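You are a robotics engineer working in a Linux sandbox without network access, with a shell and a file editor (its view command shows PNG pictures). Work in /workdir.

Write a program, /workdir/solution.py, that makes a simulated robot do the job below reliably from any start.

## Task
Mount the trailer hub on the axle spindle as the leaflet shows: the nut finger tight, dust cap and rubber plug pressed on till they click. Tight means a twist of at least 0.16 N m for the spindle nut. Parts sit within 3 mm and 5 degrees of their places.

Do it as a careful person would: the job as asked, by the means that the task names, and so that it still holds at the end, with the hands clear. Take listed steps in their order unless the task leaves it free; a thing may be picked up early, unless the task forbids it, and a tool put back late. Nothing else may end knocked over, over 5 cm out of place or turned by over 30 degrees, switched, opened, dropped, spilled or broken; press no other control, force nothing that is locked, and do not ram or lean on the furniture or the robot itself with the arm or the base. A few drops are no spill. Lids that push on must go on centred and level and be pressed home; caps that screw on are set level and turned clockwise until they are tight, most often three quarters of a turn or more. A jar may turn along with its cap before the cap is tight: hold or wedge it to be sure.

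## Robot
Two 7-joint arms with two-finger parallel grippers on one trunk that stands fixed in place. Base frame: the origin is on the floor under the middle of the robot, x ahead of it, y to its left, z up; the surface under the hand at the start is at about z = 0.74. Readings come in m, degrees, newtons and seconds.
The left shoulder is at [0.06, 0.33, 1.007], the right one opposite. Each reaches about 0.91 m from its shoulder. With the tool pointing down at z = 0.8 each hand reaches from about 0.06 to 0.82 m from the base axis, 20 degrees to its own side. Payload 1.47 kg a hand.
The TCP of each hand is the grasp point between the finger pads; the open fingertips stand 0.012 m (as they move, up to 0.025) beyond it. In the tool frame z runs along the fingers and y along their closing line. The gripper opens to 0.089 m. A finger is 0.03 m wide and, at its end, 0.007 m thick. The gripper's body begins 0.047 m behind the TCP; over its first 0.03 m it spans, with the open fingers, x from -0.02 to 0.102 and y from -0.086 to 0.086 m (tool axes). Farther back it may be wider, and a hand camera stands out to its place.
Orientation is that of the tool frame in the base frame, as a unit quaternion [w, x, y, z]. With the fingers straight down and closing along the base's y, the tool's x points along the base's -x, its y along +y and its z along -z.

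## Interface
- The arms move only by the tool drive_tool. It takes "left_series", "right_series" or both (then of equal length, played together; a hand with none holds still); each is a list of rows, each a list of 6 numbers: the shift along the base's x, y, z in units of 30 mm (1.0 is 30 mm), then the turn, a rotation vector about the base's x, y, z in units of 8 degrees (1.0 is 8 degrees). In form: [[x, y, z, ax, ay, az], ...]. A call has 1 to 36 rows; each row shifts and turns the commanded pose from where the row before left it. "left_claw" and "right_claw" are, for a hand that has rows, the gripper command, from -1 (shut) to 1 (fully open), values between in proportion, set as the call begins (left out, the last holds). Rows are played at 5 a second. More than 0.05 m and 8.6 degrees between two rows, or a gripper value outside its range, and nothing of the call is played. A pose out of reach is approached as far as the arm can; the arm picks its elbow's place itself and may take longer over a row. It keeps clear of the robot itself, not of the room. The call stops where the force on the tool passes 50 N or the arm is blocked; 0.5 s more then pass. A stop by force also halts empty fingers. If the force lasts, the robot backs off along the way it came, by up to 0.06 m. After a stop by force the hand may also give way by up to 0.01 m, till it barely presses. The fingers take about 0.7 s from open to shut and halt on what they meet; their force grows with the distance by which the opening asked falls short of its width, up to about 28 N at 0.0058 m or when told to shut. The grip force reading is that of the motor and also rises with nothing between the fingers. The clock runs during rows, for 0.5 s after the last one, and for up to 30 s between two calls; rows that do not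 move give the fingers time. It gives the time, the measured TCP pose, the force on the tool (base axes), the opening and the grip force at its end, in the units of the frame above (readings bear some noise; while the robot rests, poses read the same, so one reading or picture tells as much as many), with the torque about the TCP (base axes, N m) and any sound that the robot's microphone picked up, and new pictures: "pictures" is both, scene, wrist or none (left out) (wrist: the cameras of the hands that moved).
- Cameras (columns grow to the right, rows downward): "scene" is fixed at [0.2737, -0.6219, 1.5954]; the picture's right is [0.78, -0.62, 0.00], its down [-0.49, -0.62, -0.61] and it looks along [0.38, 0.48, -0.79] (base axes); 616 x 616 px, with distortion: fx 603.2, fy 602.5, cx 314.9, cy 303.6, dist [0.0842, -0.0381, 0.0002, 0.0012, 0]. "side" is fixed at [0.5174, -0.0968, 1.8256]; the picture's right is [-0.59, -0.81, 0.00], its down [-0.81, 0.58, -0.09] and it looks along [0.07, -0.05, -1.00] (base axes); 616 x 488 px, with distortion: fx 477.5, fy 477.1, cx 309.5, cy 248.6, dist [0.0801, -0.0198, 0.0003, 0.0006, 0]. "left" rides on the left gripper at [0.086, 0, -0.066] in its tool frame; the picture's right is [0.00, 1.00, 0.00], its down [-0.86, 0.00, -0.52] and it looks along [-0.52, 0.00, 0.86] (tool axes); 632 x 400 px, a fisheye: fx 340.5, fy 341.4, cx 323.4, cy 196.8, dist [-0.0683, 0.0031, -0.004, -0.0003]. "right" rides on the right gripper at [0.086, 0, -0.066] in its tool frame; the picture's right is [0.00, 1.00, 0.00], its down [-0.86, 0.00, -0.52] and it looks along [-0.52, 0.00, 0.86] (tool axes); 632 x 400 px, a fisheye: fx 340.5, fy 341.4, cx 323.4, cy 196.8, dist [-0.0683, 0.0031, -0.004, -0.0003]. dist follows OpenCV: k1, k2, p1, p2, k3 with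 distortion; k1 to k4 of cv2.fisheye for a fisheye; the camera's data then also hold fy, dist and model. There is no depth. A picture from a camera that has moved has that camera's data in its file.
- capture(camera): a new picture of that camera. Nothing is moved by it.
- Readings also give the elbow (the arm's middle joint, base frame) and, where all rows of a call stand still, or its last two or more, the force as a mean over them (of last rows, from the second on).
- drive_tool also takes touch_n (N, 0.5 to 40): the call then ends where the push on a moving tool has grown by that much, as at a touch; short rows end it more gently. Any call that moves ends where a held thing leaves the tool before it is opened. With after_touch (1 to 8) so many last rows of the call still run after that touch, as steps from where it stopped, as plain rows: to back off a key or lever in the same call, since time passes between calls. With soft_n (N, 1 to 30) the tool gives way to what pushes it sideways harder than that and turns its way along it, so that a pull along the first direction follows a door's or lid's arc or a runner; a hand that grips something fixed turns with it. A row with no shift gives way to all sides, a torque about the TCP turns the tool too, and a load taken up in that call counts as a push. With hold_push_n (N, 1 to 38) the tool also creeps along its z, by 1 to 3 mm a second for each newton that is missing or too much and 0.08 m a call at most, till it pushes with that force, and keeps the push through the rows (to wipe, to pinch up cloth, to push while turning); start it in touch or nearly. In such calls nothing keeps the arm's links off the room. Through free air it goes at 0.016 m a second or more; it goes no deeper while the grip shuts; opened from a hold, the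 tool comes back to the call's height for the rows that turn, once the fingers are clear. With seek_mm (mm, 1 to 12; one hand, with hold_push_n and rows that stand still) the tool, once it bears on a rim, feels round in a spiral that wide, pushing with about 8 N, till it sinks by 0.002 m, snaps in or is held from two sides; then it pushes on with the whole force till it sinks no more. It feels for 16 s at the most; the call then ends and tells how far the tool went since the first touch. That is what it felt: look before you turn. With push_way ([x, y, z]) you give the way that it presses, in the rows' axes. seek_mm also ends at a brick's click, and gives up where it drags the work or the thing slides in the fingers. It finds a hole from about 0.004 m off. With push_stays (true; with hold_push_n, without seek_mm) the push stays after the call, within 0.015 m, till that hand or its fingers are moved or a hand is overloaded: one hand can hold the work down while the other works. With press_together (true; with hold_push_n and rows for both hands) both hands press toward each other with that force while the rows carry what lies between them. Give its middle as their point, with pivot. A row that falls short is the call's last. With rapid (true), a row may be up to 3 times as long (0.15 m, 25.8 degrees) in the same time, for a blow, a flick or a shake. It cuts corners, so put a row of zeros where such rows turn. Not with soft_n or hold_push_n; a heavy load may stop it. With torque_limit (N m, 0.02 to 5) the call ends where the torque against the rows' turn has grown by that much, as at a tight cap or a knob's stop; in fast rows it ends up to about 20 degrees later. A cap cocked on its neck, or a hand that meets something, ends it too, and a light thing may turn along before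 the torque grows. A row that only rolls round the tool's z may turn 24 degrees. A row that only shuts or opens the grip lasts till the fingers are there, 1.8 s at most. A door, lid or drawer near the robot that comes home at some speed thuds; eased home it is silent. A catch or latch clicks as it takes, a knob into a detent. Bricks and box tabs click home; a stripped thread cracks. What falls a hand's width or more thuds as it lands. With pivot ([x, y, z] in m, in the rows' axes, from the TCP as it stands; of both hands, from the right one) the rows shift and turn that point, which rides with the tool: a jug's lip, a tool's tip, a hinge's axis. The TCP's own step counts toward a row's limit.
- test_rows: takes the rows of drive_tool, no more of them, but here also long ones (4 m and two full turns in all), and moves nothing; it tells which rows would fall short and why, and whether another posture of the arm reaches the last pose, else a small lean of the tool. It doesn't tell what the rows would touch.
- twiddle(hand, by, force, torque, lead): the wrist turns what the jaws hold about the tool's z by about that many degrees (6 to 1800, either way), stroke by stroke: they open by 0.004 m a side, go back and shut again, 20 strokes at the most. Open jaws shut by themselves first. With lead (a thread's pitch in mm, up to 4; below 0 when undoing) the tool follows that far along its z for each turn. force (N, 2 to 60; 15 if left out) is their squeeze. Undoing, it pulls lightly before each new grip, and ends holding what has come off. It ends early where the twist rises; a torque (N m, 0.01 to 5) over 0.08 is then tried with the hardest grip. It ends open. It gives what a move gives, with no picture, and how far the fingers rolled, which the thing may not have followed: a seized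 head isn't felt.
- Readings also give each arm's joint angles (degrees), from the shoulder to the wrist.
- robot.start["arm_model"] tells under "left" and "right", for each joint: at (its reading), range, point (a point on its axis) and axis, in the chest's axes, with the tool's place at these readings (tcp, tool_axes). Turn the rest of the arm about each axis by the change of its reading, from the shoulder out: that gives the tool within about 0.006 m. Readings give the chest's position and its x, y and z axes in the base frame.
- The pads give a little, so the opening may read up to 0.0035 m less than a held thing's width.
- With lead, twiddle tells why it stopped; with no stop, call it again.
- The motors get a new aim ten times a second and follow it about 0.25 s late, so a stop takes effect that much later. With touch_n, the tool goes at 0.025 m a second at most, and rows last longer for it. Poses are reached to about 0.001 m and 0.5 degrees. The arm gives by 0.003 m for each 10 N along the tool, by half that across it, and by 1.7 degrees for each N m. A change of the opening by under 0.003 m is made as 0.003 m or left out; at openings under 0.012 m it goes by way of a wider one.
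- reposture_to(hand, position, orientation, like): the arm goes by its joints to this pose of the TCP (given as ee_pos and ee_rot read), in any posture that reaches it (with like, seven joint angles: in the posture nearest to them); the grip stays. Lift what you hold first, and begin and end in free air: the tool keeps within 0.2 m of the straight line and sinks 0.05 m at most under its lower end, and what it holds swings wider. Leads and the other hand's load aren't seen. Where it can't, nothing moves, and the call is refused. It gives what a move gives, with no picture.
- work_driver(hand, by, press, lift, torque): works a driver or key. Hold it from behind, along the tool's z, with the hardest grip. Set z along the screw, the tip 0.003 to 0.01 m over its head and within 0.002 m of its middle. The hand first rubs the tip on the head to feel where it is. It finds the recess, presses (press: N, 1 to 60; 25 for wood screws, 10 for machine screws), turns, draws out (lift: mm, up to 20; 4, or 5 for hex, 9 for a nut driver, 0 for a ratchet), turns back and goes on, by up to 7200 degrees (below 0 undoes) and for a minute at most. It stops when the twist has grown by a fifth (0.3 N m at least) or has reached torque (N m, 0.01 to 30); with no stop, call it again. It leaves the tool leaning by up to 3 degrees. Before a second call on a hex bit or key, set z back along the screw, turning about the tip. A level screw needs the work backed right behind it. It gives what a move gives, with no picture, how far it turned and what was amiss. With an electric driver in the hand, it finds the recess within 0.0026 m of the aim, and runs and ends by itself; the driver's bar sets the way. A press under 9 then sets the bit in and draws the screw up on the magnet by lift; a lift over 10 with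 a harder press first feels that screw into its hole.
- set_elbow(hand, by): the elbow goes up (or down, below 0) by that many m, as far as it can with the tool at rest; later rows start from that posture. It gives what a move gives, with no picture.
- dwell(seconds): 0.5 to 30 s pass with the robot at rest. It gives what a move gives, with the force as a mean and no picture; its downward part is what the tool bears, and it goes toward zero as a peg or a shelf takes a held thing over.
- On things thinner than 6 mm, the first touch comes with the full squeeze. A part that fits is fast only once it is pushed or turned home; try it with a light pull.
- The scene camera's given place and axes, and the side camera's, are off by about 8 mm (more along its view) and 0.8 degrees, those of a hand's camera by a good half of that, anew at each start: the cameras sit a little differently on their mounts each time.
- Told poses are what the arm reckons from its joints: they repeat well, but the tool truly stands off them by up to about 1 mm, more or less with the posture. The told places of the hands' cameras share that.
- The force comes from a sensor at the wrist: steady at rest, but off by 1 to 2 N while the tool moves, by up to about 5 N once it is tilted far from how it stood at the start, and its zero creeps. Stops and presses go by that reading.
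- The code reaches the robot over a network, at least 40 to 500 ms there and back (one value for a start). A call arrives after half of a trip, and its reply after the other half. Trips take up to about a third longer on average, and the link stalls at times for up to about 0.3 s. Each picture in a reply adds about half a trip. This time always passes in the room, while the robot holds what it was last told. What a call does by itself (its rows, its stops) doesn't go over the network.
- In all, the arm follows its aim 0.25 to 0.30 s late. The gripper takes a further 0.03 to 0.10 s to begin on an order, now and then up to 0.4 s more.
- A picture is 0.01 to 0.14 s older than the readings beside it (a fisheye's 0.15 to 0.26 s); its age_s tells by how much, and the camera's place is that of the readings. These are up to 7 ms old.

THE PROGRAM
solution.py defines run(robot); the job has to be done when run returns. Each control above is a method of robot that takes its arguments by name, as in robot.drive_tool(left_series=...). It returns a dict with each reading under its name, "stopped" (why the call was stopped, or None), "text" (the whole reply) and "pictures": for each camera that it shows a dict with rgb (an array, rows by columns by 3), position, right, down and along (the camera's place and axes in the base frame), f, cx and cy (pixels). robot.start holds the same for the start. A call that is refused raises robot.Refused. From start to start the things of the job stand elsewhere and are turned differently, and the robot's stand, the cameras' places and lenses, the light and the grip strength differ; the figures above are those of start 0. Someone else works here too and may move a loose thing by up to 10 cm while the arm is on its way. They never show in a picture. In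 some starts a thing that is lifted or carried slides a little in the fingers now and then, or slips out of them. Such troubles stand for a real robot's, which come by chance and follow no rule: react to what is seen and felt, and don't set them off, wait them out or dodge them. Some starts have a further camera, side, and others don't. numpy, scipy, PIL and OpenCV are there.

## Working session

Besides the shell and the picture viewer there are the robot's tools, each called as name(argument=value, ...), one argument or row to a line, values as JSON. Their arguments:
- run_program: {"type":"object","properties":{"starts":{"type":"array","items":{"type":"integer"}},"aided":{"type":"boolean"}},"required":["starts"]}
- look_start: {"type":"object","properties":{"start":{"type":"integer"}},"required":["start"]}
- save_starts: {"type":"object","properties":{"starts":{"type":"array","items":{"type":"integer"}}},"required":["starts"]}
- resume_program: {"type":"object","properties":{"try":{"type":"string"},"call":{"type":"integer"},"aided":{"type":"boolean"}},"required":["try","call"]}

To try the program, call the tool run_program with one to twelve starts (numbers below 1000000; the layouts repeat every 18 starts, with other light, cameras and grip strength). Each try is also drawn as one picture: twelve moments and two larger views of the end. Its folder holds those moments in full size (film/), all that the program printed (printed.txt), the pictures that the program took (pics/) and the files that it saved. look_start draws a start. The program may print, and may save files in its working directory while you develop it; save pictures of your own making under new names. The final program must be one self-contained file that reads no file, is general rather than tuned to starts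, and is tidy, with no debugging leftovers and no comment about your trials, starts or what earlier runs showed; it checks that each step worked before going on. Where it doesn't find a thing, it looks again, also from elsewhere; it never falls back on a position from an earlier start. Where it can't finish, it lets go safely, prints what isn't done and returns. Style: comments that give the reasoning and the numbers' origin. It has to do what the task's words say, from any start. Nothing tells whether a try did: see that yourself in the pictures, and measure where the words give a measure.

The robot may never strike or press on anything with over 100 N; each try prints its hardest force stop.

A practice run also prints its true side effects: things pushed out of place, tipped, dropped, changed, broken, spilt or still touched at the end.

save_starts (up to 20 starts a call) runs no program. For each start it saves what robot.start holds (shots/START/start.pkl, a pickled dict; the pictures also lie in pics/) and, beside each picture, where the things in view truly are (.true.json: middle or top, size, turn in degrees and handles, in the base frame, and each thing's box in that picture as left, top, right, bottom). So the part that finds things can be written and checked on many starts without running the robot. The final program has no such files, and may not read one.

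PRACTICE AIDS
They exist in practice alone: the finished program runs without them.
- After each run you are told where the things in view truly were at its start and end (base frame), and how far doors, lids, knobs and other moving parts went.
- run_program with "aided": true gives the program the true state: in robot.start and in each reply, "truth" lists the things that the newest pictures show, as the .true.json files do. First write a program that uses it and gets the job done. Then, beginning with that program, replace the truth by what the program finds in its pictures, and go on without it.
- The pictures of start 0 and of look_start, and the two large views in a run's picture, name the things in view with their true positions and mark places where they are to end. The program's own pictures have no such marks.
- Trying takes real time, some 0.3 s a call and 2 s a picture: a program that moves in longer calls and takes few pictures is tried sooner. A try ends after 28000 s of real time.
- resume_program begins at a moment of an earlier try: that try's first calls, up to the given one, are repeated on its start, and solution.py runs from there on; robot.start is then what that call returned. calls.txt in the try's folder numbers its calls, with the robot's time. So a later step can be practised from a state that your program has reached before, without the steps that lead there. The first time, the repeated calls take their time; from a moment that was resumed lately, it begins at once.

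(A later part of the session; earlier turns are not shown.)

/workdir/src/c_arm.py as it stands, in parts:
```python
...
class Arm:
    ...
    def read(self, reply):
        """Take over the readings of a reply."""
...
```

```bash
cd /workdir; cat src/e_plan.py src/z_dev.py; cat dev/off.py dev/build.sh dev/sum.sh
```

```text
# ---------------------------------------------------------------- choosing hands and poses

class Planner:
    """Weighs reach, the last joint's range and the room round the hand.

    Costs only rank the ways: 10 is about what it costs to pass a thing at 6 mm instead of 16.
    """

    PITCHES = ((0, 0), (-10, 3), (10, 6), (-20, 8), (20, 14), (-30, 14), (-40, 20))  # each with its cost

    def __init__(self, bench, arms):
        self.bench, self.arms = bench, arms
        self.dragged = []  # spots at which drags began: if a part is still there, another spot is worth a try

    def best_pose(self, hold, place, yaws, blocks, axis=UP):
        """The cost and pose that bring a hold to a place with most room and reach to spare."""
        arm, best = hold.arm, (np.inf, None)
        hand = np.concatenate(hand_blocks(hold.gape()) + hand_blocks(min(hold.gape(), hold.shape.width))[:2])
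        blocks = blocks[apart(blocks, place) < 220]
        for yaw in yaws:
            turn = arm.turn_for(place, yaw)
            pose = hold.pose_for(place, arm.yaw_for(place, turn), axis)
            spare = min(arm.spare_reach(pose), arm.spare_reach(hold.over(pose, self.bench.high())))
            cost = abs(turn - 180) / 60 + max(20 - spare, 0) / 10
            if Arm.TURNS[0] <= turn <= Arm.TURNS[1] and spare >= 0 and cost < best[0]:
                gap = self.bench.clearance(pose[:3] + tool_axes(*pose[3:]).apply(hand), blocks)
                cost += max(16 - gap, 0) ** 2 / 10
                if gap > (3 if hold.neat else 1) and cost < best[0]:
                    best = cost, pose
        return best

    def grasp(self, arm, part, shape, pitch=0, floor=-np.inf):
        """The hold on a level part, with the fingertips no lower than a floor (counted from its underside)."""
        lean = np.sin(np.radians(pitch))
        corner = 8 * np.sign(pitch)  # a leaning finger takes the part near its lower corner
        if part is HUB:  # there it has to be centred between the studs, half way up them
            corner, floor = 10 * lean, FLANGE_TOP
        bite = max(shape.bite, floor + (15 - abs(corner)) * abs(lean))
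        offset = (corner, 0, fingertip(shape.squeeze)) + tool_axes(0, pitch).inv().apply(-bite * UP)
        return Hold(arm, part, shape, offset, pitch, bite)

    def ways_to_pick(self, part, mounted=None):
        """(cost, hold, pose) for each hand and pitch that can take a part that lies flat."""
        lying, blocks = self.bench.loose[part], self.bench.obstacles(part, mounted)
        if part is NUT:  # by its flats
            turns = np.arange(30, 360, 60)
        elif part is HUB:  # between its studs, by two of its barrel's twelve flats: on corners it twists and slides
            turns = np.add.outer(np.arange(0, 360, 90), (33, 57)).ravel()
        elif lying is self.bench.rest:  # beside the ridge
            turns = (0, -10, 10, -20, 20, 180, 170, 190, 160, 200)
        else:
            turns = np.arange(0, 360, 10)
        for arm, (pitch, price) in product(self.arms, self.PITCHES * (lying.axis is UP)):
            hold = self.grasp(arm, part, lying.shape, pitch, self.bench.table - lying.place[2])
            cost, pose = self.best_pose(hold, lying.place, lying.yaw + np.array(turns), blocks)
            if pose is not None and hold.bite < part.height - 2:  # leaning fingers would miss a washer on the table
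                hold.yaw = pose[3] - lying.yaw
                yield cost + price, hold, pose

    def cramped(self, part, mounted=None):
        """Whether a part cannot be had with fingers that are about upright and have some room round them."""
        return all(cost > 12 for cost, _, _ in self.ways_to_pick(part, mounted))

    def ways_to_free(self, part):
        """(cost, hold, pose) for a part that leans or lies in a corner: any grip that gets it out.

        The fingers shut along its level diameter, open only a little, and may take it with a
        corner of their pads or with their very tips.
        """
        bench, lying = self.bench, self.bench.loose[part]
        shape, axis, blocks = lying.shape, lying.axis, bench.obstacles(part)
        turns = [turn for turn in range(0, 360, 10) if tilt(axis) * abs(np.sin(np.radians(turn))) < 12]
        touching = 59 if part is HUB else max(shape.height / 2, shape.bite + 4)  # where the pads meet it
        room = min(2 * part.radius - part.width + 7, 12)
        for arm, turn, (pitch, price) in product(self.arms, turns * int(tilt(axis) < STEEP), self.PITCHES):
            yaw = downhill(axis) + turn
            along = tool_axes(yaw, pitch)
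            level = pitch + np.degrees(np.arctan2(axis[:2] @ heading(yaw), axis[2]))
            price += abs(np.sin(np.radians(turn))) * tilt(axis)
            if part is HUB:  # by its flats, if it can be
                price += 2 * abs((yaw - lying.yaw + 15) % 30 - 15)
            for shift, depth in product((0, -6, 6, -11, 11), (12, 6, 3, 0.5) if abs(level) < 46 else ()):
                offset = (shift, 0, fingertip(shape.squeeze) - depth) + along.inv().apply(-touching * axis)
                hold = Hold(arm, part, shape, offset, level, touching - depth, room, neat=False)
                corners = list(product((-15, 15), (-shape.width / 2, shape.width / 2), [fingertip(shape.width)]))
                tips = hold.pose_for(lying.place, yaw, axis)[:3] + along.apply(corners)
                if min((tips - lying.place) @ axis) > FLANGE_TOP if part is HUB else tips[:, 2].min() > bench.table + 1:
                    cost, pose = self.best_pose(hold, lying.place, [yaw], blocks, axis)
                    if pose is not None:
                        yield cost + price + abs(shift) + 20 / (depth + 1), hold, pose

    def pulls(self, lying):
        """(cost, spot, heading) to drag a part by. One that leans is best drawn downhill, off what it leans on."""
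        shape, axis = lying.shape, lying.axis
        if tilt(axis) < (STEEP if shape.name == HUB.name else 60):
            # From its bore, where the tips hook in, out to its rim, ahead or to either side.
            for angle, (out, turn) in product(range(0, 360, 20), ((0, 0), (0.6, 0), (1, 0), (0.8, -80), (0.8, 80))):
                spot = lying.point(out * shape.radius * heading(angle + turn), shape.height)
                yield 20 * out + abs(turn) / 20 - 30 * heading(angle) @ axis[:2], spot, angle
        if tilt(axis) >= STEEP:  # by the top of its rim, at the end that leads; the hub is only ever righted
            ends = ((180, shape.rim()[0] + 4), (0, shape.rim()[1] - 4))[:1 if shape.name == HUB.name else 2]
            for (end, height), turn in product(ends, (-30, 0, 30)):
                spot = lying.point(-shape.radius * heading(downhill(axis)), height)
                yield abs(turn) / 4, spot, downhill(axis) + end + turn

    def way_to_drag(self, part, lying):
        """The arm, the pose of its shut fingers on a part, and the shift that gets the part into the open."""
        bench = self.bench
        blocks, steep, ways = bench.obstacles(part), tilt(lying.axis) >= STEEP, []
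        walls = blocks[blocks[:, 2] > min(lying.place[2], bench.table + 12) + 2]
        sink = UP * (3 if lying.axis is UP else 0)  # to spare below the tips, lest they rest on something beside it
        for price, spot, angle in self.pulls(lying):
            shift = at_height(50 * heading(angle), 0)
            path = lying.point((0, 0), part.height / 2)[:2] + np.outer(np.linspace(0.1, 1, 6), shift[:2])
            room = np.minimum(beside(path, walls).min(1) - part.radius, 20)
            price += 25 * sum(apart(spot, tried) < 10 for tried in self.dragged) - room.mean() - 4 * min(room.min(), 0)
            if bench.inside(path[-1]) < 20 or bench.leaflet_height(path[-1], part.radius + 40) > bench.table:
                price += 200  # toward the table's edge or the leaflet only if all else fails
            for arm, (pitch, lean) in product(self.arms, self.PITCHES[int(steep):5]):
                # To topple a part, the tips' lower edge has to lead: flat on its top, they would hold it upright.
                yaws = angle + 180 * (pitch > 0) + np.array([-30, 0, 30]) if steep else np.arange(0, 360, 20)
                edge = np.array([12 * np.sign(pitch), 0, fingertip(0)])
                shut = Hold(arm, part, lying.shape, edge, pitch, 0, -lying.shape.width, neat=False)
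                cost, pose = self.best_pose(shut, spot - sink, yaws, blocks)
                if pose is not None and arm.spare_reach(pose + np.r_[shift, 0, 0]) > 0:
                    ways.append((cost + price + lean, spot, arm, pose, shift))
        if not ways:
            raise Trouble(f"no hand can get at the {part.name}")
        _, spot, *way = min(ways, key=lambda way: way[0])
        self.dragged.append(spot)
        return way

    def way_onto_spindle(self, hold):
        """The cost and pose to put a held part on, if it can be from this hold."""
        part, arm, bench = hold.part, hold.arm, self.bench
        upright = abs(hold.pitch) <= (0 if part is NUT else 15)  # the nut is turned about the tool's own axis
        if arm.spindle is None or hold.shape is not part or not hold.neat or not upright:
            return np.inf, None
        # The leaflet shows the studs on the plate's diagonals.
        yaws = bench.plate_yaw + 45 + hold.yaw + np.arange(0, 360, 90) if part is HUB else np.arange(0, 360, 10)
        blocks = np.reshape(bench.outlines(part), (-1, 7))
        return self.best_pose(hold, arm.spindle + UP * (part.seat if part is HUB else max(part.seat, 80)), yaws, blocks)

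    def way_to_free_spot(self, hold):
        """A pose that sets the part down nearby in the open, in easy reach of a hand that reaches the spindle."""
        bench, radius = self.bench, hold.part.radius
        blocks, spots = bench.obstacles(hold.part, bench.mounted + [HUB]), cells(AREA[0], (38, 78), 20.0).reshape(-1, 2)
        room = beside(spots, blocks).min(1) - radius
        inside = np.array([bench.inside(spot) for spot in spots]) - radius
        reach = np.min([abs(apart(spots, arm.shoulder) - 480) for arm in self.arms if self.above(arm) is not None], 0)
        costs = (apart(spots, hold.place()) + 10 * np.maximum(70 - room, 0) + 4 * np.maximum(100 - inside, 0)
                 + 20 * np.maximum(reach - 150, 0))
        fit = (room > 12) & (inside > 5) & (bench.leaflet_height(spots, margin=radius + 60) == bench.table)
        for spot in spots[fit][np.argsort(costs[fit])]:
            pose = self.best_pose(hold, at_height(spot, bench.table), np.arange(0, 360, 15), blocks)[1]
            if pose is not None:
                return pose
        raise Trouble(f"there is no free spot to set the {hold.part.name} down")

    def choose(self, part):
        """The best hold and pose to take a part; one that cannot go straight onto the spindle costs more."""
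        ways = [(cost + min(self.way_onto_spindle(hold)[0], 20), hold, pose)
                for cost, hold, pose in self.ways_to_pick(part)]
        ways = ways or list(self.ways_to_free(part))
        if not ways:
            raise Trouble(f"no hand can get at the {part.name}")
        return min(ways, key=lambda way: way[0])[1:]

    def above(self, arm):
        """The pose with upright fingers over the spindle, if this arm reaches it with all parts on."""
        if arm.spindle is not None:
            pose = np.r_[arm.spindle + (0, 0, PLUG.seat + PLUG.height + 27), arm.yaw_for(arm.spindle, 180), 0]
            if arm.spare_reach(pose) > 0:
                return arm.within_reach(np.r_[pose[:2], self.bench.high() + 25, pose[3:]])
        return None

    def way_over_table(self, hold, goal):
        """The poses by which a part is carried to above a goal.

        It stays low, where it cannot fall far, till the stack or the leaflet is in the way.
        """
        bench, start = self.bench, hold.arm.pose
        z, body, blocks = max(bench.low(), hold.place()[2]), hold.body(), bench.obstacles(hold.part)
        path = np.linspace(hold.over(start, z), hold.over(goal, z), 40)
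        for k, pose in enumerate(path):
            if bench.clearance(pose[:3] + tool_axes(*pose[3:]).apply(body), blocks) < 12:
                turning, z = path[max(k - 1, 0)], max(z, bench.high())
                return [path[0], turning][:2 * bool(k)] + [hold.over(turning, z), hold.over(goal, z)]
        return [path[0], path[-1]]




# ---- development hook
import sys, pickle, traceback
np.set_printoptions(precision=2, suppress=True, linewidth=200)
_LOG, _N = [], [0]
_ZS = {'grease seal': 789, 'large bearing': 802, 'trailer hub': 824, 'small bearing': 855, 'thrust washer': 864, 'spindle nut': 873, 'nut retainer': 877, 'dust cap': 877, 'grease plug': 901}
def note(*a):
    _LOG.append("%d %s" % (_N[0], " ".join(("%.2f" % x if isinstance(x, float) else str(x)) for x in a)))
_TR = {}
def _err(part, place, arm):
    t = _TR.get(list(_ZS)[[0,1,2,3,4,5,6,7,8][[p.name for p in PARTS].index(part.name)]])
    if t is None: return "-"
    return "%s t%s" % (arm.axes.inv().apply(place + (0, 0, part.height / 2) - 1000 * np.array(t["centre"])).round(1), t.get("tilt"))
def _true(part):
    t = _TR.get(list(_ZS)[[p.name for p in PARTS].index(part.name)])
    return t and "%s t%s" % (1000 * np.array(t["centre"]), t["tilt"])
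def _tell(r):
    return "; ".join("%s %s t%s" % (t["name"], np.round(1000 * np.array(t["centre"])).astype(int), t.get("tilt")) for t in r.get("truth", []) if t["name"] in _ZS)
class _Spy:
    def __init__(s, robot): s.r = robot; s.start = robot.start; s.Refused = robot.Refused; s.calls = []
    def __getattr__(s, name):
        def call(**kw):
            r = getattr(s.r, name)(**kw); _N[0] += 1
            if name == "capture": _TR.clear(); _TR.update({t["name"]: t for t in r.get("truth", [])})
            f, who = sys._getframe(1), []
            while f and len(who) < 5: who.append(f.f_code.co_name); f = f.f_back
            s.calls.append((_N[0], name, who, kw, {k: v for k, v in r.items() if k != "pictures"}))
            extra = [l for l in r.get("text", "").split("\n") if l and not l.startswith(("time_s", "left_", "right_", "chest")) and name != "capture"]
            extra = [l for l in extra if "joints allow" not in l and "as much as was asked" not in l and "stops so far" not in l]
            if extra: _LOG.append("   %d [%s] %s" % (_N[0], "<".join(who[1:3]), " / ".join(extra)[:400]))
            if "truth" in s.start and any("left the tool" in l or "thud" in l for l in extra):
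                _LOG.append("   DROP at %s %s: %s" % (r["left_ee_pos"], r["right_ee_pos"], _tell(s.capture(camera="scene"))))
            return r
        return call
_run = run
def _see(job, part):
    if "truth" not in job.arms[0].robot.start: return "-"
    for c in ("scene", "left", "right"):
        for t in job.arms[0].robot.capture(camera=c)["truth"]:
            if t["name"] == list(_ZS)[PARTS.index(part)]: return "%s t%s" % (1000 * np.array(t["centre"]), t["tilt"])
def _truth(job): note('TRUTH', _tell(job.arms[0].robot.capture(camera='scene')))
def run(robot):
    spy = _Spy(robot)
    try: globals().get('_exp', _run)(spy)
    except Exception: _LOG.append(traceback.format_exc()); print(_LOG[-1][-600:])
    if "truth" in spy.start: _LOG.append("END " + _tell(spy.capture(camera="scene")))
    open("log.txt", "w").write("\n".join(_LOG) + "\n"); pickle.dump(spy.calls, open("calls.pkl", "wb"))
    print(_N[0], "calls;", [l[:90] for l in _LOG if "TROUBLE" in l][:6])

import sys,glob,time,pickle; sys.path[:0]=['/workdir/dev']
import cam
src=''.join(open(f).read() for f in sorted(glob.glob('/workdir/src/[a-y]_*.py')))
exec(compile(src,'sol','exec'))
np.set_printoptions(precision=2,suppress=True,linewidth=200)
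TN=dict(zip(PARTS,['grease seal','large bearing','trailer hub','small bearing','thrust washer','spindle nut','nut retainer','dust cap','grease plug']))
def mkview(f,mount=np.zeros(6),opening=88.9):
    c=cam.load(f); v=View(c,mount)
    A=np.array([[0,1,0],[-0.857,0,-0.515],[-0.515,0,0.857]]); R=v.told_axes.T@A; tcp=v.told_place-R@np.array([86,0,-66.])
    b=hand_blocks(opening)
    for k in range(6): v.hide(tcp+b[k]@R.T)
    return v
def survey(s,run='011'):
    try: return [mkview(f,m) for f,m in pickle.load(open(f'/tmp/sv_{run}_{s}.pkl','rb'))]
    except FileNotFoundError: pass
    out=[];rec=[]
    for h in('right','left'):
        fs=sorted(glob.glob(f'/workdir/runs/{run}_start{s}/pics/*_{h}.png'))[1:9]
        vs=[mkview(f) for f in fs]; m,z=calibrate(vs,740.); print(s,h,m,round(z,2)); out+=vs; rec+=[(f,m) for f in fs]
    pickle.dump(rec,open(f'/tmp/sv_{run}_{s}.pkl','wb')); return out
def load_run(d):
    "calls, and {call number: picture file}"
    calls=pickle.load(open(d+'/calls.pkl','rb')); fs=sorted(f for f in glob.glob(d+'/pics/*.png') if '/000_' not in f)
    fs.sort(key=lambda f:int(f.split('/')[-1].split('_')[0]))
    caps=[c for c in calls if c[1]=='capture']; assert len(caps)==len(fs),(len(caps),len(fs))
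    return calls,{c[0]:f for c,f in zip(caps,fs)}
def cal_run(d):
    calls,P=load_run(d); k=sorted(P); out={}; V=[]
    for h,ks in(('right',k[:8]),('left',k[8:16])):
        vs=[mkview(P[i]) for i in ks]; out[h],z=calibrate(vs,740.); V+=vs; print(h,out[h],z)
    return calls,P,out,V
def endviews(s,run='018'):
    d=f'/workdir/runs/{run}_start{s}'; M,T=pickle.load(open(d+'/end.pkl','rb'))
    fs=sorted([f for f in glob.glob(d+'/pics/*.png') if 'scene' not in f and 'side' not in f],key=lambda f:int(f.split('/')[-1].split('_')[0]))[-16:]
    return [mkview(f,M[0 if 'right' in f else 1]) for f in fs]
def toimg(p): return np.clip(np.exp(p.tone)*(170,140,100),0,255).astype(np.uint8)
def crop(v,c,half=42,n=200):
    u=v.project(np.array(c,float)); k=half*v.focal[0]/np.linalg.norm(c-v.place)
    return cv2.resize(cv2.getRectSubPix(v.rgb,(int(2*k),int(2*k)),tuple(map(float,u))),(n,n),interpolation=cv2.INTER_CUBIC)
def nearviews(V,c,k):
    c=np.array(c,float); ok=[v for v in V if v.sample(v.valid,c.reshape(1,1,3))[0,0]>0.5]
    return sorted(ok,key=lambda v:np.linalg.norm(v.place-c))[:k]
import re
def run_views(run):
    "calls and a function: call number -> View, with the run's own mounts"
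    calls,P=load_run('/workdir/runs/'+run); log=open(f'/workdir/runs/{run}/log.txt').read(); M={}
    for h,a in re.findall(r'mount (\w+) \[(.*?)\]\n',log): M[h]=np.array([float(x) for x in re.findall(r'-?\d+\.\d+',a.replace('float64',''))])
    if len(M)<2: M={**cal_run('/workdir/runs/'+run)[2],**M}
    W={}; w={'left':88.9,'right':88.9}
    for n,nm,who,kw,r in calls:
        for h in w:
            if h+'_grip_width' in r: w[h]=1000*r[h+'_grip_width']
        if nm=='capture' and kw['camera'] in M: W[n]=(kw['camera'],w[kw['camera']],who)
    return calls,W,lambda n:mkview(P[n],M[W[n][0]],W[n][1])
#!/bin/bash
cd /workdir; if [ "$1" = final ]; then cat src/[a-y]_*.py | grep -v '^ *note(' > solution.py; else cat src/[a-z]_*.py > solution.py; fi; python3 -m py_compile solution.py && wc -l solution.py
#!/bin/bash
# sum.sh RUNGLOB [pattern]
cd /workdir; for d in runs/$1; do echo "== $d"; grep -E "${2:-XDROP|TROUBLE|examined|drag|handover|studs|Error|False \[|DROP at}" $d/log.txt | grep -v "TROUBLE x" | sed -E 's/np.float64//g; s/  +/ /g; s/(DROP at [^:]*):.*/\1/' | cut -c1-${3:-170}; done
```

```bash
cd /workdir; grep -n "" runs/047_start222/log.txt | sed -E 's/np.float64//g; s/  +/ /g' | awk -F: '{print}' | grep -n -A40 "choose washer" | cut -c1-260 | head -90
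```

```text
43:43:179 choose washer right [ 695. -167.63 781.42 -166. -10. ] True [-7.13 0. 19.69] -10
44-44:183 traced [ 692. -168. 760.79] [ 691.97 -168.05 761.62] 1.00 err [ 1.1 0.3 -0.9] t0
45-45:189 gripped 37.10 16.50 [-7.1 -0. 19.68]
46-46:194 held washer 37.10 16.40 [-1.57 0.88 -0.27] 0.65 err [0. 2. 0.7] t1
47-47:198 settled [ 0.42 -0.7 152.77]
48-48:199 lowered [ 0.26 -0.39 143.96] [-0.8 -0.1 -0.4]
49-49:200 held washer 36.80 15.60 [-0.84 0.05 3.91] 0.50 err [-1.1 1.1 5.1] t18
50-50:202 lowered [ -0.55 -0.52 138.46] [-0.4 0.1 -0.3]
51-51:203 held washer 36.80 15.30 [-2.78 0.19 5.61] 0.47 err [-3.6 1.4 10.2] t18
52-52:209 inspect washer [-0.45 3.12 -0.71] 3.91 0.45 0.14902316 err [-1.9 -1.8 20.9] t17
53-53:209 TROUBLE the washer is not seen on the spindle
54-54:225 stray [925. 319.] 0.43839544
55-55:232 silhouette washer [889.21 319.86 756.78] [0.87 0. 0.5 ] 60.00 0.00 flat 0.00
56-56:232 pose washer [924.7 323.6 739.79] []
57-57:232 stray [857. 261.] 0.36962754
58-58:238 silhouette washer [853.95 240.09 758.54] [1. 0. 0.] 90.00 0.07 flat 0.03
59-59:238 pose washer [855.8 262.33 739.79] []
60-60:238 stray [801. 203.] 0.13180517
61-61:254 stray [ 625. -115.] 0.05730659
62-62:261 silhouette washer [661.27 -98. 758.3 ] [-0.91 0.41 0. ] 90.00 0.21 flat 0.14
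63-63:261 pose washer [626. -98. 739.79] []
64-64:261 stray [ 489. -515.] 0.051575933
65-65:267 silhouette washer [ 468.5 -474.43 756.57] [-0.79 -0.35 0.5 ] 60.00 0.13 flat 0.08
66-66:267 pose washer [ 492.79 -500.6 739.79] []
67-67:267 stray [ 581. -263.] 0.034383956
68-68:273 silhouette washer [ 586.14 -282.88 758.06] [-0.88 0.39 0.26] 75.00 0.20 flat 0.14
69-69:273 pose washer [ 589.86 -253.16 739.79] []
70-70:273 stray [665. -91.] 0.022922637
71-71:273 ease right [-45.0, 27.0, 62.4, 104.0, -26.2, 65.3, -91.7]
72-72:275 eased [-20.7, -35.3, -0.6, 136.4, -0.5, 78.9, 0.1]
73-73:281 silhouette washer [670.58 -94.99 758.3 ] [0.91 0.41 0. ] 90.00 0.24 flat 0.16
74-74:281 pose washer [668.72 -72.72 739.79] []
75-75:281 stray [ 585. -225.] 0.020057308
76-76:291 pose washer [662.75 -30.25 830.79] []
77-77:291 pose washer [647.52 6.52 830.79] []
78-78:291 pose washer [610.75 21.75 830.79] []
79-79:291 pose washer [573.98 6.52 830.79] []
80-80:291 pose washer [558.75 -30.25 830.79] []
81-81:291 pose washer [573.98 -67.02 830.79] []
82-82:291 pose washer [610.75 -82.25 830.79] []
83-83:291 pose washer [647.52 -67.02 830.79] []
```

```bash
cd /workdir; for d in runs/04[4-7]_*; do echo "$d $(grep -E 'choose washer' $d/log.txt | tail -1 | sed -E 's/  +/ /g' | cut -c1-130)"; grep -E "held washer" $d/log.txt | sed -E 's/  +/ /g'| cut -c1-150;  awk '/held washer/{f=1} f&&/lowered/{print; f=0}' $d/log.txt | sed -E 's/  +/ /g' | cut -c1-100; done
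```

```text
runs/044_start137 316 choose washer right [ 536.5 -156.5 780.43 -156. 0. ] True [-0. 0. 19.61] 0
runs/044_start139 472 choose washer right [ 500.58 -149.77 764.74 -156. 0. ] True [ 0. 0. 24.61] 0
488 held washer 38.00 16.60 [-0.79 0.61 -0. ] 0.73 err [-0.8 0.6 0.6] t0
494 lowered [ -0.1 -0.17 123.19] [-0.3 -0.4 0.4]
runs/044_start147 575 choose washer right [ 586.55 -111.7 764.32 -148. 0. ] True [ 0. 0. 24.61] 0
runs/044_start149 449 choose washer right [ 439.62 -390.01 764.49 -190. 0. ] True [ 0. 0. 24.61] 0
465 held washer 37.40 27.00 [-0.23 -0.03 -0. ] 0.67 err [-1.1 0.1 -0.3] t180
471 lowered [ 0.43 0. 123.44] [ 0.2 -0.1 1.1]
runs/045_start206 190 choose washer right [ 583. -256. 780.74 -166. 0. ] True [-0. 0. 19.61] 0
205 held washer 37.20 21.70 [ 0.24 -1.11 0. ] 0.72 err [-0. 0.1 0.2] t0
211 lowered [ 0.24 0.3 128.58] [-0.2 -0.3 0.6]
runs/045_start207 181 choose washer right [ 414.5 -296.5 780.45 -174. 0. ] True [-0. 0. 19.61] 0
197 held washer 37.20 18.30 [ 0.13 -0.37 0. ] 0.70 err [ 1.2 -0.5 0.6] t0
203 lowered [ -0.44 -0.2 127.79] [-1.2 0. 1.2]
runs/045_start208 227 choose washer right [ 661.5 -201.5 780.31 -172. 0. ] True [-0. 0. 19.61] 0
242 held washer 37.70 21.70 [-0.17 -0.29 0. ] 0.71 err [-1.7 0.1 0.5] t0
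248 lowered [ 0.45 -0.61 128.45] [-0.3 0.2 1.4]
runs/045_start209 181 choose washer right [ 537.5 -157.5 780.37 -156. 0. ] True [-0. 0. 19.61] 0
196 held washer 37.30 21.60 [-0.06 1.01 -0. ] 0.71 err [1. 1.1 0.5] t1
202 lowered [ 0.02 0.41 129.21] [-0.1 0.6 0.4]
runs/045_start210 185 choose washer right [ 618. -382. 780.3 -184. 0. ] True [-0. 0. 19.61] 0
200 held washer 37.20 15.70 [-0.44 0.62 4. ] 0.61 err [-2.6 1.1 1.8] t1
206 lowered [ -0.71 0.11 123.84] [-0.3 0. 0.4]
runs/045_start211 181 choose washer right [ 625.5 -164.5 780.39 -166. 0. ] True [-0. 0. 19.61] 0
196 held washer 37.40 21.30 [0.4 0.47 0. ] 0.75 err [-0.9 0.4 0.7] t0
202 held washer 36.60 21.00 [-0.14 0.2 4. ] 0.36 err [-0.4 0.9 4.6] t17
201 lowered [ 0.08 -0.41 141.33] [ 1. 0.4 -0.9]
203 lowered [ 0.05 -0.74 124.23] [0.2 0. 0.3]
runs/045_start212 208 choose washer right [ 517. -164. 780.2 -160. 0. ] True [-0. 0. 19.61] 0
223 held washer 37.20 26.80 [-0.06 -0.28 -0. ] 0.69 err [-1.4 -0.8 0.7] t1
229 lowered [ 0.16 0.4 128.74] [-0.5 -0.2 0.8]
runs/045_start213 259 choose washer right [ 569.5 -148.5 780.18 -158. 0. ] True [-0. 0. 19.61] 0
275 held washer 37.20 17.00 [-0.97 0.64 0. ] 0.70 err [-2.1 1.4 0.4] t1
281 held washer 36.80 15.50 [-1.39 -0.22 4. ] 0.37 err [-2.5 0.9 5.5] t20
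283 held washer 36.80 14.70 [ 0.01 -0.08 -0. ] 0.42 err [-2.5 0.8 5.5] t20
280 lowered [ -0.06 0.09 142.03] [0.5 0.4 0. ]
282 lowered [ -1.26 -0.63 138.03] [ 0.4 0.1 -0.1]
286 lowered [ -1.33 -1.39 124.02] [-0.7 -0.3 1.2]
runs/045_start214 212 choose washer right [ 711.5 -388.5 780.5 -188. 0. ] True [-0. 0. 19.61] 0
227 held washer 37.20 27.20 [ 0.26 -1.08 -0. ] 0.72 err [-1.7 -2.1 -0.1] t0
233 lowered [ 0.37 0.83 128.55] [ 0.2 -0.5 0.3]
runs/045_start215 183 choose washer right [ 609.5 -322.5 780.28 -152. 0. ] True [-0. 0. 19.61] 0
198 held washer 37.10 21.70 [0.19 0.86 0.01] 0.70 err [ 1. 0.6 -0.1] t1
204 lowered [ 0.63 0.09 128.02] [0.6 0.7 1.1]
runs/046_start216 181 choose washer right [ 660.5 -295.5 780.37 -180. 0. ] True [-0. 0. 19.61] 0
196 held washer 37.30 16.50 [-0.93 0.27 -0. ] 0.74 err [0.3 0.9 0.3] t0
202 lowered [ -0.18 -0.25 127.61] [-0.1 0.1 0.4]
runs/046_start217 179 choose washer right [ 601.5 -127.5 780.01 -152. 0. ] True [-0. 0. 19.61] 0
194 held washer 38.00 24.30 [0.19 0.85 0. ] 0.71 err [0. 1. 1.2] t1
200 lowered [ -0.34 0.04 127.15] [-0.6 -0.1 0.9]
runs/046_start218 217 choose washer right [ 603.5 -178.5 780.33 -208. 0. ] True [-0. 0. 19.61] 0
232 held washer 37.20 16.60 [-1.93 1.2 -0. ] 0.72 err [-1.6 0.6 0.1] t1
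238 lowered [ -0.61 0.19 128.27] [0. 0.3 1.8]
runs/046_start219 275 choose washer right [ 526.5 -205.5 780.38 -168. 0. ] True [-0. 0. 19.61] 0
291 held washer 37.30 16.80 [-0.42 1.2 -0.01] 0.70 err [-0.1 1.5 0.8] t0
297 lowered [ 0.35 0.1 126.82] [ 0.4 -0.1 0.8]
runs/046_start228 219 choose washer right [ 619. -381. 780.35 -184. 0. ] True [-0. 0. 19.61] 0
234 held washer 37.10 16.20 [0.42 0.85 0. ] 0.69 err [-0.5 0.3 0.3] t0
240 lowered [ 0.42 0.03 128.49] [-0.3 -0.4 5.2]
runs/046_start246 182 choose washer right [ 618. -381. 780.49 -182. 0. ] True [-0. 0. 19.61] 0
197 held washer 37.20 16.70 [ 0.08 -0.65 0.01] 0.63 err [-0.8 -1. -0.4] t1
203 lowered [ 0.04 0.11 128.43] [-0.5 -0.3 3. ]
runs/047_start220 179 choose washer right [ 538. -199. 779.66 -178. 0. ] True [-0. 0. 19.61] 0
194 held washer 37.10 16.00 [-0.65 -1.15 0. ] 0.73 err [-0.6 -1.1 1.4] t0
200 lowered [ -0.34 -0.55 128.5 ] [-0.5 0.1 1.4]
runs/047_start221 178 choose washer right [ 586. -356. 780.19 -184. 0. ] True [-0. 0. 19.61] 0
193 held washer 37.20 16.40 [-1.19 1.15 -0.01] 0.73 err [-0.2 1.9 0.2] t0
199 lowered [ 0.27 -0.24 127.34] [-0.5 0.3 1. ]
runs/047_start222 179 choose washer right [ 695. -167.63 781.42 -166. -10. ] True [-7.13 0. 19.69] -10
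194 held washer 37.10 16.40 [-1.57 0.88 -0.27] 0.65 err [0. 2. 0.7] t1
200 held washer 36.80 15.60 [-0.84 0.05 3.91] 0.50 err [-1.1 1.1 5.1] t18
203 held washer 36.80 15.30 [-2.78 0.19 5.61] 0.47 err [-3.6 1.4 10.2] t18
199 lowered [ 0.26 -0.39 143.96] [-0.8 -0.1 -0.4]
202 lowered [ -0.55 -0.52 138.46] [-0.4 0.1 -0.3]
runs/047_start223 171 choose washer right [ 649.5 -251.5 780.7 -170. 0. ] True [-0. 0. 19.61] 0
186 held washer 37.40 21.60 [-0.66 -0.27 0. ] 0.69 err [-0.4 -1.5 0.3] t0
192 lowered [ 0.16 0.48 128.84] [-0.3 -0.2 0.4]
runs/047_start224 176 choose washer right [ 583. -257. 780.62 -166. 0. ] True [-0. 0. 19.61] 0
191 held washer 36.70 15.40 [-0.3 -0.42 -0. ] 0.68 err [-1. -0.2 0.4] t0
197 lowered [ 0.14 0.27 127.67] [0. 0.4 0. ]
runs/047_start225 185 choose washer right [ 413.5 -297.5 780.45 -174. 0. ] True [-0. 0. 19.61] 0
201 held washer 37.20 26.90 [-1.01 0.1 -0. ] 0.72 err [-1.2 0. 0.3] t0
207 lowered [ 0.44 -0.13 128.59] [-0.5 -0.1 0.1]
runs/047_start226 188 choose washer right [ 665.5 -201.5 780.44 -170. 0. ] True [-0. 0. 19.61] 0
203 held washer 38.00 26.80 [0.17 0.89 0. ] 0.65 err [ 1.6 1.3 -0.3] t0
209 lowered [ 0.15 -0.28 126.98] [ 0.5 -0.2 1.8]
runs/047_start227 262 choose washer right [ 536.5 -157.5 780.62 -156. 0. ] True [-0. 0. 19.61] 0
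277 held washer 37.30 16.40 [-0.75 0.8 0.01] 0.62 err [ 0.2 -0. -0.4] t0
283 lowered [ 0.03 0.53 127.66] [-1. -0.2 2.8]
```

```bash
cd /workdir; cat dev/exp_washer.py | head -40; python3 - <<'E'
import re,glob,numpy as np
np.set_printoptions(precision=2,suppress=True,linewidth=200)
rows=[]
for d in sorted(glob.glob('runs/04[5-7]_*')):
    L=open(d+'/log.txt').read().split('\n'); out=[]; arm=None; first=False
    for l in L:
        m=re.match(r'\d+ choose (.*?) (left|right) ',l)
        if m: arm=m.group(2); first=True
        m=re.match(r'\d+ held (.*?) [\d.]+ [\d.]+ \[(.*?)\] ([\d.]+) err \[(.*?)\] t(\d+)',l)
        if m and first:
            first=False
            o=np.array(m.group(2).split(),float); e=np.array(m.group(4).split(),float)
            out.append('%s:%s %+.1f/%+.1f'%(arm[0],m.group(1)[:3],o[1],e[1])); rows.append((m.group(1),*o,*e))
    print(d[-3:],' '.join(out))
for p in set(r[0] for r in rows):
    a=np.array([r[1:] for r in rows if r[0]==p]); print(p,len(a),'mean',a.mean(0),'sd',a.std(0),'corr x,y',np.corrcoef(a[:,0],a[:,3])[0,1].round(2),np.corrcoef(a[:,1],a[:,4])[0,1].round(2),'sd(e-o)',(a[:,3:5]-a[:,:2]).std(0))
E
```

```text
def _exp(robot):
    job = Job(robot); job.persist(job.survey, 3)
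    def once(attempt):
        if job.hold: job.set_down()
        if WASHER in job.bench.loose or job.search(WASHER, attempt):
            job.pick(WASHER); job.hold.move(job.hold.over(job.hold.arm.pose, job.bench.low())); job.hold.measure(); job.set_down()
    for k in range(8): job.persist(once, 3)
206 l:lar -0.2/+0.3 l:hub +0.1/+0.2 r:sma -1.2/+0.5 r:was -1.1/+0.1 r:nut -0.9/-0.8 r:nut -0.7/-0.5 r:dus -0.9/-0.1 r:rub -1.2/-0.9
207 l:lar +0.1/-0.5 l:hub +0.3/-0.1 l:sma +0.0/-0.6 r:was -0.4/-0.5 r:nut -0.6/-1.0 r:nut -0.4/-0.5 l:dus +0.5/+0.2 r:rub -0.5/-0.4
208 r:lar -0.2/-0.3 r:hub -0.2/-0.1 r:sma -0.6/-0.5 r:was -0.3/+0.1 r:nut -0.8/-0.8 r:nut -0.1/+0.3 r:dus -0.3/+0.3 l:rub -0.2/+0.1
209 l:lar +0.3/+0.4 l:hub +0.3/+0.0 r:sma +1.1/+0.5 r:was +1.0/+1.1 l:nut +0.3/+0.0 r:nut +1.1/+1.3 l:dus +0.1/-0.2 r:rub +1.4/+1.2
210 r:lar +0.8/+0.9 r:hub +0.6/+1.4 r:sma +0.9/+1.4 r:was +0.6/+1.1 r:nut +0.3/+0.3 r:nut +0.9/+1.6 r:dus +0.8/+1.2 r:rub +0.9/+0.9
211 l:lar -0.0/+1.2 l:hub -0.5/+0.6 r:sma +0.6/+0.9 r:was +0.5/+0.4 l:nut +0.1/+0.6 r:nut +0.4/+0.4 l:dus +0.0/+0.6 l:rub +0.2/+1.1
212 l:lar +0.1/-0.4 l:hub -0.3/-0.0 r:sma -0.3/-0.4 r:was -0.3/-0.8 r:nut -0.2/-0.2 r:nut -0.0/+0.1 r:dus +0.0/-0.1 l:rub -0.2/-0.2
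213 l:lar +0.5/+1.0 l:hub +0.6/+0.5 l:sma +0.3/+0.4 r:was +0.6/+1.4 r:nut +1.0/+0.8 r:nut +1.0/+0.5 r:dus +1.0/+1.1 r:rub +0.6/+0.9
214 r:lar -1.2/-1.7 r:hub -0.7/-2.0 r:sma -1.0/-1.8 r:was -1.1/-2.1 r:nut -1.2/-2.2 r:nut -0.9/-2.0 r:dus -0.8/-2.1 r:rub -1.2/-2.1
215 r:lar +0.7/+1.1 r:hub +1.1/+1.6 r:sma +0.9/+1.3 r:was +0.9/+0.6 r:nut +0.2/+0.8 r:nut +0.8/+0.4 r:dus +0.9/+1.4 r:rub +0.7/+0.8
216 r:lar +0.1/+0.8 l:hub -0.4/-0.1 r:sma +0.3/+0.8 r:was +0.3/+0.9 l:nut +0.4/+0.1 r:nut +0.2/+0.4 r:dus +0.3/+0.6 r:rub +0.3/+0.6
217 l:lar +0.4/+0.0 l:hub +0.6/+1.0 r:sma +0.9/+0.6 r:was +0.8/+1.0 l:nut +0.2/-0.1 r:nut +0.8/+0.5 r:dus +0.8/-0.1 l:rub +0.3/+0.0
218 l:lar +0.1/+0.0 r:hub +1.1/+0.9 r:sma +1.3/+1.3 r:was +1.2/+0.6 l:nut -0.0/+1.0 r:nut +0.9/+0.9 r:dus +1.0/+1.3 l:rub +0.3/+0.5
219 l:lar +0.0/+0.2 l:hub +0.2/+0.2 l:sma -0.1/+0.4 r:was +1.2/+1.5 l:nut +0.3/+0.5 r:nut +1.4/+1.6 r:dus +1.5/+1.0 l:rub +0.3/+0.5
228 r:lar +0.7/-0.0 r:hub +0.2/-0.7 r:sma +0.8/+0.1 r:was +0.8/+0.3 r:nut +0.9/+0.3 r:nut +0.8/+0.1 r:dus +0.8/-0.5 r:rub +1.0/-0.1
246 r:lar -0.6/-1.0 r:hub -0.4/-0.5 r:sma -0.7/-0.5 r:was -0.7/-1.0 r:nut -0.6/-0.5 r:nut -0.6/-0.1 r:dus -0.3/+0.0 r:rub +0.1/-1.0
220 l:lar -0.3/-0.5 l:hub -0.6/-0.2 r:sma -1.2/-0.9 r:was -1.1/-1.1 l:nut -0.3/-0.2 r:nut -1.3/-1.1 r:dus -1.2/-1.0 l:rub -0.3/-0.3
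221 r:lar +0.7/+1.1 l:hub +0.4/+0.5 r:sma +1.1/+1.4 r:was +1.1/+1.9 l:nut +0.3/+0.4 r:nut +1.1/+1.7 r:dus +1.1/+1.4 r:rub +1.0/+1.5
222 l:lar -0.1/+1.1 l:hub +0.2/+0.9 r:sma +0.5/+1.1 r:was +0.9/+2.0
223 r:lar -0.3/-1.5 r:hub +0.1/-0.6 r:sma -0.2/-1.1 r:was -0.3/-1.5 r:nut -0.4/-1.3 r:nut -0.2/-1.9 r:dus -0.4/-1.9 l:rub -0.1/-0.2
224 l:lar +0.5/+0.2 l:hub -0.2/-0.4 r:sma -0.8/-0.2 r:was -0.4/-0.2 r:nut -0.3/+0.2 r:nut -0.3/+0.2 r:dus -0.2/+0.1 r:rub -0.3/-0.2
225 l:lar -0.2/+0.5 l:hub -0.2/-0.3 l:sma +0.1/+0.2 r:was +0.1/+0.0 r:nut -0.1/+0.6 l:nut +0.0/+0.4 l:dus +0.4/+0.8 r:rub +0.1/+0.8
226 r:lar +0.9/+1.2 r:hub +0.8/+0.9 r:sma +1.0/+2.1 r:was +0.9/+1.3 r:nut +0.6/+1.1 r:nut +0.8/+1.0 r:dus +1.2/+0.9 l:rub +0.1/+0.5
227 l:lar +0.2/+0.1 l:hub +0.0/+0.6 r:sma +1.1/+1.3 r:was +0.8/-0.0 l:nut +0.4/+0.1 r:nut +1.1/+1.0 l:dus +0.3/+0.0 r:rub +1.1/+0.3
nut retainer 23 mean [-0.56  0.29  0.02 -0.54  0.27  0.29] sd [0.71 0.74 0.07 0.84 0.96 0.41] corr x,y 0.39 0.82 sd(e-o) [0.86 0.55]
rubber plug 23 mean [0.05 0.19 0.16 0.1  0.19 0.33] sd [0.79 0.66 0.82 0.97 0.8  0.44] corr x,y 0.39 0.77 sd(e-o) [0.99 0.52]
nut 23 mean [-0.36 -0.01  0.17 -0.65 -0.01  0.27] sd [0.68 0.55 0.82 0.84 0.78 0.5 ] corr x,y 0.43 0.78 sd(e-o) [0.82 0.49]
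dust cap 23 mean [-0.29  0.28 -0.   -0.49  0.21  0.14] sd [0.82 0.72 0.01 0.87 0.93 0.57] corr x,y 0.29 0.72 sd(e-o) [1.01 0.65]
small bearing 24 mean [-0.23  0.22  0.01 -0.25  0.35  0.19] sd [0.7  0.78 0.05 0.89 0.93 0.59] corr x,y 0.3 0.78 sd(e-o) [0.95 0.59]
washer 24 mean [-0.38  0.26  0.16 -0.48  0.3   0.42] sd [0.63 0.76 0.8  1.06 1.05 0.52] corr x,y 0.24 0.81 sd(e-o) [1.09 0.62]
hub 24 mean [-0.27  0.13  0.82 -0.33  0.18 -0.08] sd [1.01 0.5  1.6  1.22 0.76 0.8 ] corr x,y 0.82 0.71 sd(e-o) [0.71 0.54]
large bearing 24 mean [-0.3   0.13  0.82 -0.42  0.18  0.16] sd [0.65 0.48 1.88 0.63 0.81 0.36] corr x,y 0.47 0.7 sd(e-o) [0.65 0.58]
```

```bash
cd /workdir; python3 - <<'E'
import re,glob,numpy as np,pickle
np.set_printoptions(precision=2,suppress=True,linewidth=200)
for d in sorted(glob.glob('runs/04[5-7]_*')):
    L=open(d+'/log.txt').read().split('\n'); O={'left':[],'right':[]}; S={}; first=False
    for l in L:
        m=re.match(r'\d+ spindle (\w+) \[(.*?)\] \[(.*?)\] \[(.*?)\] \[(.*?)\]',l)
        if m: S[m.group(1)]=[np.array(m.group(k).split(),float) for k in (2,3,4,5)]
        m=re.match(r'\d+ choose (.*?) (left|right) ',l)
        if m: arm=m.group(2); first=True
        m=re.match(r'\d+ held (.*?) [\d.]+ [\d.]+ \[(.*?)\] ([\d.]+) err \[(.*?)\] t(\d+)',l)
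        if m and first:
            first=False; O[arm].append(np.r_[np.array(m.group(2).split(),float)[:2],np.array(m.group(4).split(),float)[:2]])
    for h in ('right','left'):
        if h in S and O[h]: print(d[-3:],h[0],'corr',S[h][2],'sd',S[h][3],'arm-bench',(S[h][1]-S[h][0])[:2],'held off,err',np.median(O[h],0),len(O[h]))
E
```

```text
206 r corr [-0.01 -0.26 -0.16] sd [0.17 0.14 0.08] arm-bench [0.08 0.97] held off,err [ 0.2  -1.02  0.5  -0.3 ] 6
206 l corr [-0.02 -0.23 -0.14] sd [0.23 0.47 0.29] arm-bench [-0.38  0.06] held off,err [-1.29 -0.02 -0.9   0.25] 2
207 r corr [-0.36  0.26  0.16] sd [0.11 0.1  0.06] arm-bench [0.01 0.16] held off,err [ 0.09 -0.48  1.1  -0.5 ] 4
207 l corr [-0.09 -0.03 -0.02] sd [0.12 0.18 0.11] arm-bench [-0.32 -0.42] held off,err [-0.59  0.2  -0.3  -0.3 ] 4
208 r corr [-0.33  0.27  0.16] sd [0.11 0.24 0.14] arm-bench [-0.26  0.49] held off,err [-0.09 -0.29 -1.3  -0.1 ] 7
208 l corr [-0.34 -0.33 -0.2 ] sd [0.17 0.1  0.06] arm-bench [0.83 0.57] held off,err [-0.6 -0.2  0.2  0.1] 1
209 r corr [-0.45  0.01  0.01] sd [0.09 0.06 0.03] arm-bench [ 1.37 -0.12] held off,err [-0.49  1.1   0.9   1.15] 4
209 l corr [-0.45 -0.48 -0.29] sd [0.27 0.28 0.17] arm-bench [-0.19  0.28] held off,err [-1.38  0.26 -1.    0.  ] 4
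210 r corr [-0.22  0.39  0.24] sd [0.05 0.05 0.03] arm-bench [0.36 0.37] held off,err [ 0.14  0.82 -0.9   1.15] 8
211 r corr [-0.1   0.23  0.14] sd [0.11 0.08 0.05] arm-bench [ 0.93 -0.49] held off,err [0.75 0.47 0.4  0.4 ] 3
211 l corr [-0.57 -0.08 -0.05] sd [0.18 0.19 0.12] arm-bench [ 0.59 -0.9 ] held off,err [-1.13  0.   -0.9   0.6 ] 5
212 r corr [-0.12  0.4   0.24] sd [0.05 0.14 0.08] arm-bench [-0.6  0.4] held off,err [ 0.12 -0.18 -1.4  -0.2 ] 5
212 l corr [-0.14 -0.6  -0.36] sd [0.19 0.14 0.08] arm-bench [1.08 1.03] held off,err [-0.95 -0.17  0.1  -0.2 ] 3
213 r corr [-0.56  0.41  0.25] sd [0.18 0.08 0.05] arm-bench [ 0.13 -1.41] held off,err [-0.69  0.96 -1.9   0.9 ] 5
213 l corr [0.11 0.12 0.07] sd [0.19 0.15 0.09] arm-bench [ 0.27 -0.24] held off,err [0.02 0.51 0.1  0.5 ] 3
214 r corr [ 0.22 -0.18 -0.11] sd [0.16 0.11 0.07] arm-bench [0.31 0.23] held off,err [ 0.09 -1.02 -1.5  -2.05] 8
215 r corr [0.2  0.75 0.45] sd [0.16 0.13 0.08] arm-bench [-0.26  0.19] held off,err [0.34 0.85 0.85 0.95] 8
216 r corr [-0.72  0.39  0.23] sd [0.18 0.19 0.12] arm-bench [0.84 0.33] held off,err [-0.36  0.27  0.4   0.7 ] 6
216 l corr [-0.8   0.29  0.18] sd [0.18 0.27 0.16] arm-bench [-0.88  0.01] held off,err [-0.1   0.01 -0.25  0.  ] 2
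217 r corr [-0.35  0.87  0.52] sd [0.07 0.19 0.11] arm-bench [0.51 0.67] held off,err [ 0.24  0.83 -0.05  0.55] 4
217 l corr [-0.38 -0.08 -0.05] sd [0.08 0.08 0.05] arm-bench [-0.33  0.61] held off,err [-0.34  0.39 -0.65  0.  ] 4
218 r corr [-1.08 -0.26 -0.16] sd [0.06 0.09 0.05] arm-bench [0.67 0.02] held off,err [-1.18  1.11 -1.6   0.9 ] 5
218 l corr [-0.78 -0.02 -0.01] sd [0.17 0.15 0.09] arm-bench [0.66 1.18] held off,err [-0.47  0.08 -0.8   0.5 ] 3
219 r corr [-0.51  0.36  0.22] sd [0.15 0.11 0.07] arm-bench [ 0.19 -0.65] held off,err [-0.42  1.36 -0.1   1.5 ] 3
219 l corr [-0.54  0.06  0.03] sd [0.19 0.11 0.07] arm-bench [-0.59 -0.25] held off,err [0.12 0.22 0.8  0.4 ] 5
228 r corr [-0.53 -0.05 -0.03] sd [0.1  0.07 0.04] arm-bench [0.29 0.48] held off,err [ 0.4   0.81 -0.35  0.05] 8
246 r corr [-0.24  0.09  0.06] sd [0.05 0.06 0.04] arm-bench [ 0.27 -0.51] held off,err [-0.26 -0.56 -1.55 -0.5 ] 8
220 r corr [-0.14  0.11  0.07] sd [0.15 0.11 0.07] arm-bench [0.06 0.59] held off,err [-1.05 -1.21 -0.45 -1.05] 4
220 l corr [-0.2   0.81  0.49] sd [0.22 0.18 0.11] arm-bench [ 0.54 -0.23] held off,err [-0.03 -0.32 -0.35 -0.25] 4
221 r corr [-0.14  0.4   0.24] sd [0.1  0.08 0.05] arm-bench [ 0.24 -0.42] held off,err [-0.61  1.06 -0.05  1.45] 6
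221 l corr [-0.26 -0.05 -0.03] sd [0.08 0.03 0.02] arm-bench [-0.86  0.55] held off,err [-0.74  0.37 -0.3   0.45] 2
222 r corr [-0.36  0.38  0.23] sd [0.08 0.1  0.06] arm-bench [ 0.42 -0.27] held off,err [-1.39  0.71 -0.25  1.55] 2
222 l corr [-0.62 -0.47 -0.29] sd [0.15 0.24 0.15] arm-bench [-1.48 -0.79] held off,err [-0.23  0.07  0.15  1.  ] 2
223 r corr [-0.62 -0.03 -0.02] sd [0.15 0.12 0.07] arm-bench [0.17 0.44] held off,err [-0.66 -0.26 -0.7  -1.5 ] 7
223 l corr [-0.07 -0.64 -0.39] sd [0.22 0.18 0.1 ] arm-bench [2.42 0.17] held off,err [-1.27 -0.12  0.4  -0.2 ] 1
224 r corr [-0.53 -0.13 -0.08] sd [0.1  0.06 0.04] arm-bench [-0.09 -0.08] held off,err [-0.62 -0.32 -1.05 -0.05] 6
224 l corr [-0.47  0.5   0.3 ] sd [0.15 0.13 0.08] arm-bench [0.8  0.19] held off,err [-0.29  0.13 -0.45 -0.1 ] 2
225 r corr [-0.33 -0.02 -0.01] sd [0.06 0.04 0.02] arm-bench [0.74 0.19] held off,err [-0.38  0.1  -0.8   0.6 ] 3
225 l corr [ 0.33 -0.2  -0.12] sd [0.09 0.1  0.06] arm-bench [0.68 0.97] held off,err [-0.61  0.02 -0.3   0.4 ] 5
226 r corr [-0.53  0.58  0.35] sd [0.08 0.07 0.04] arm-bench [-0.12 -0.04] held off,err [0.17 0.89 0.7  1.1 ] 7
226 l corr [-0.32 -0.33 -0.2 ] sd [0.04 0.16 0.09] arm-bench [-1.7   0.82] held off,err [0.32 0.15 0.9  0.5 ] 1
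227 r corr [-0.31 -0.1  -0.06] sd [0.16 0.13 0.08] arm-bench [0.53 0.15] held off,err [-0.46  1.12  0.45  0.65] 4
227 l corr [-0.5   0.08  0.05] sd [0.2  0.26 0.16] arm-bench [-0.39  0.23] held off,err [-0.33  0.23 -0.15  0.1 ] 4
```

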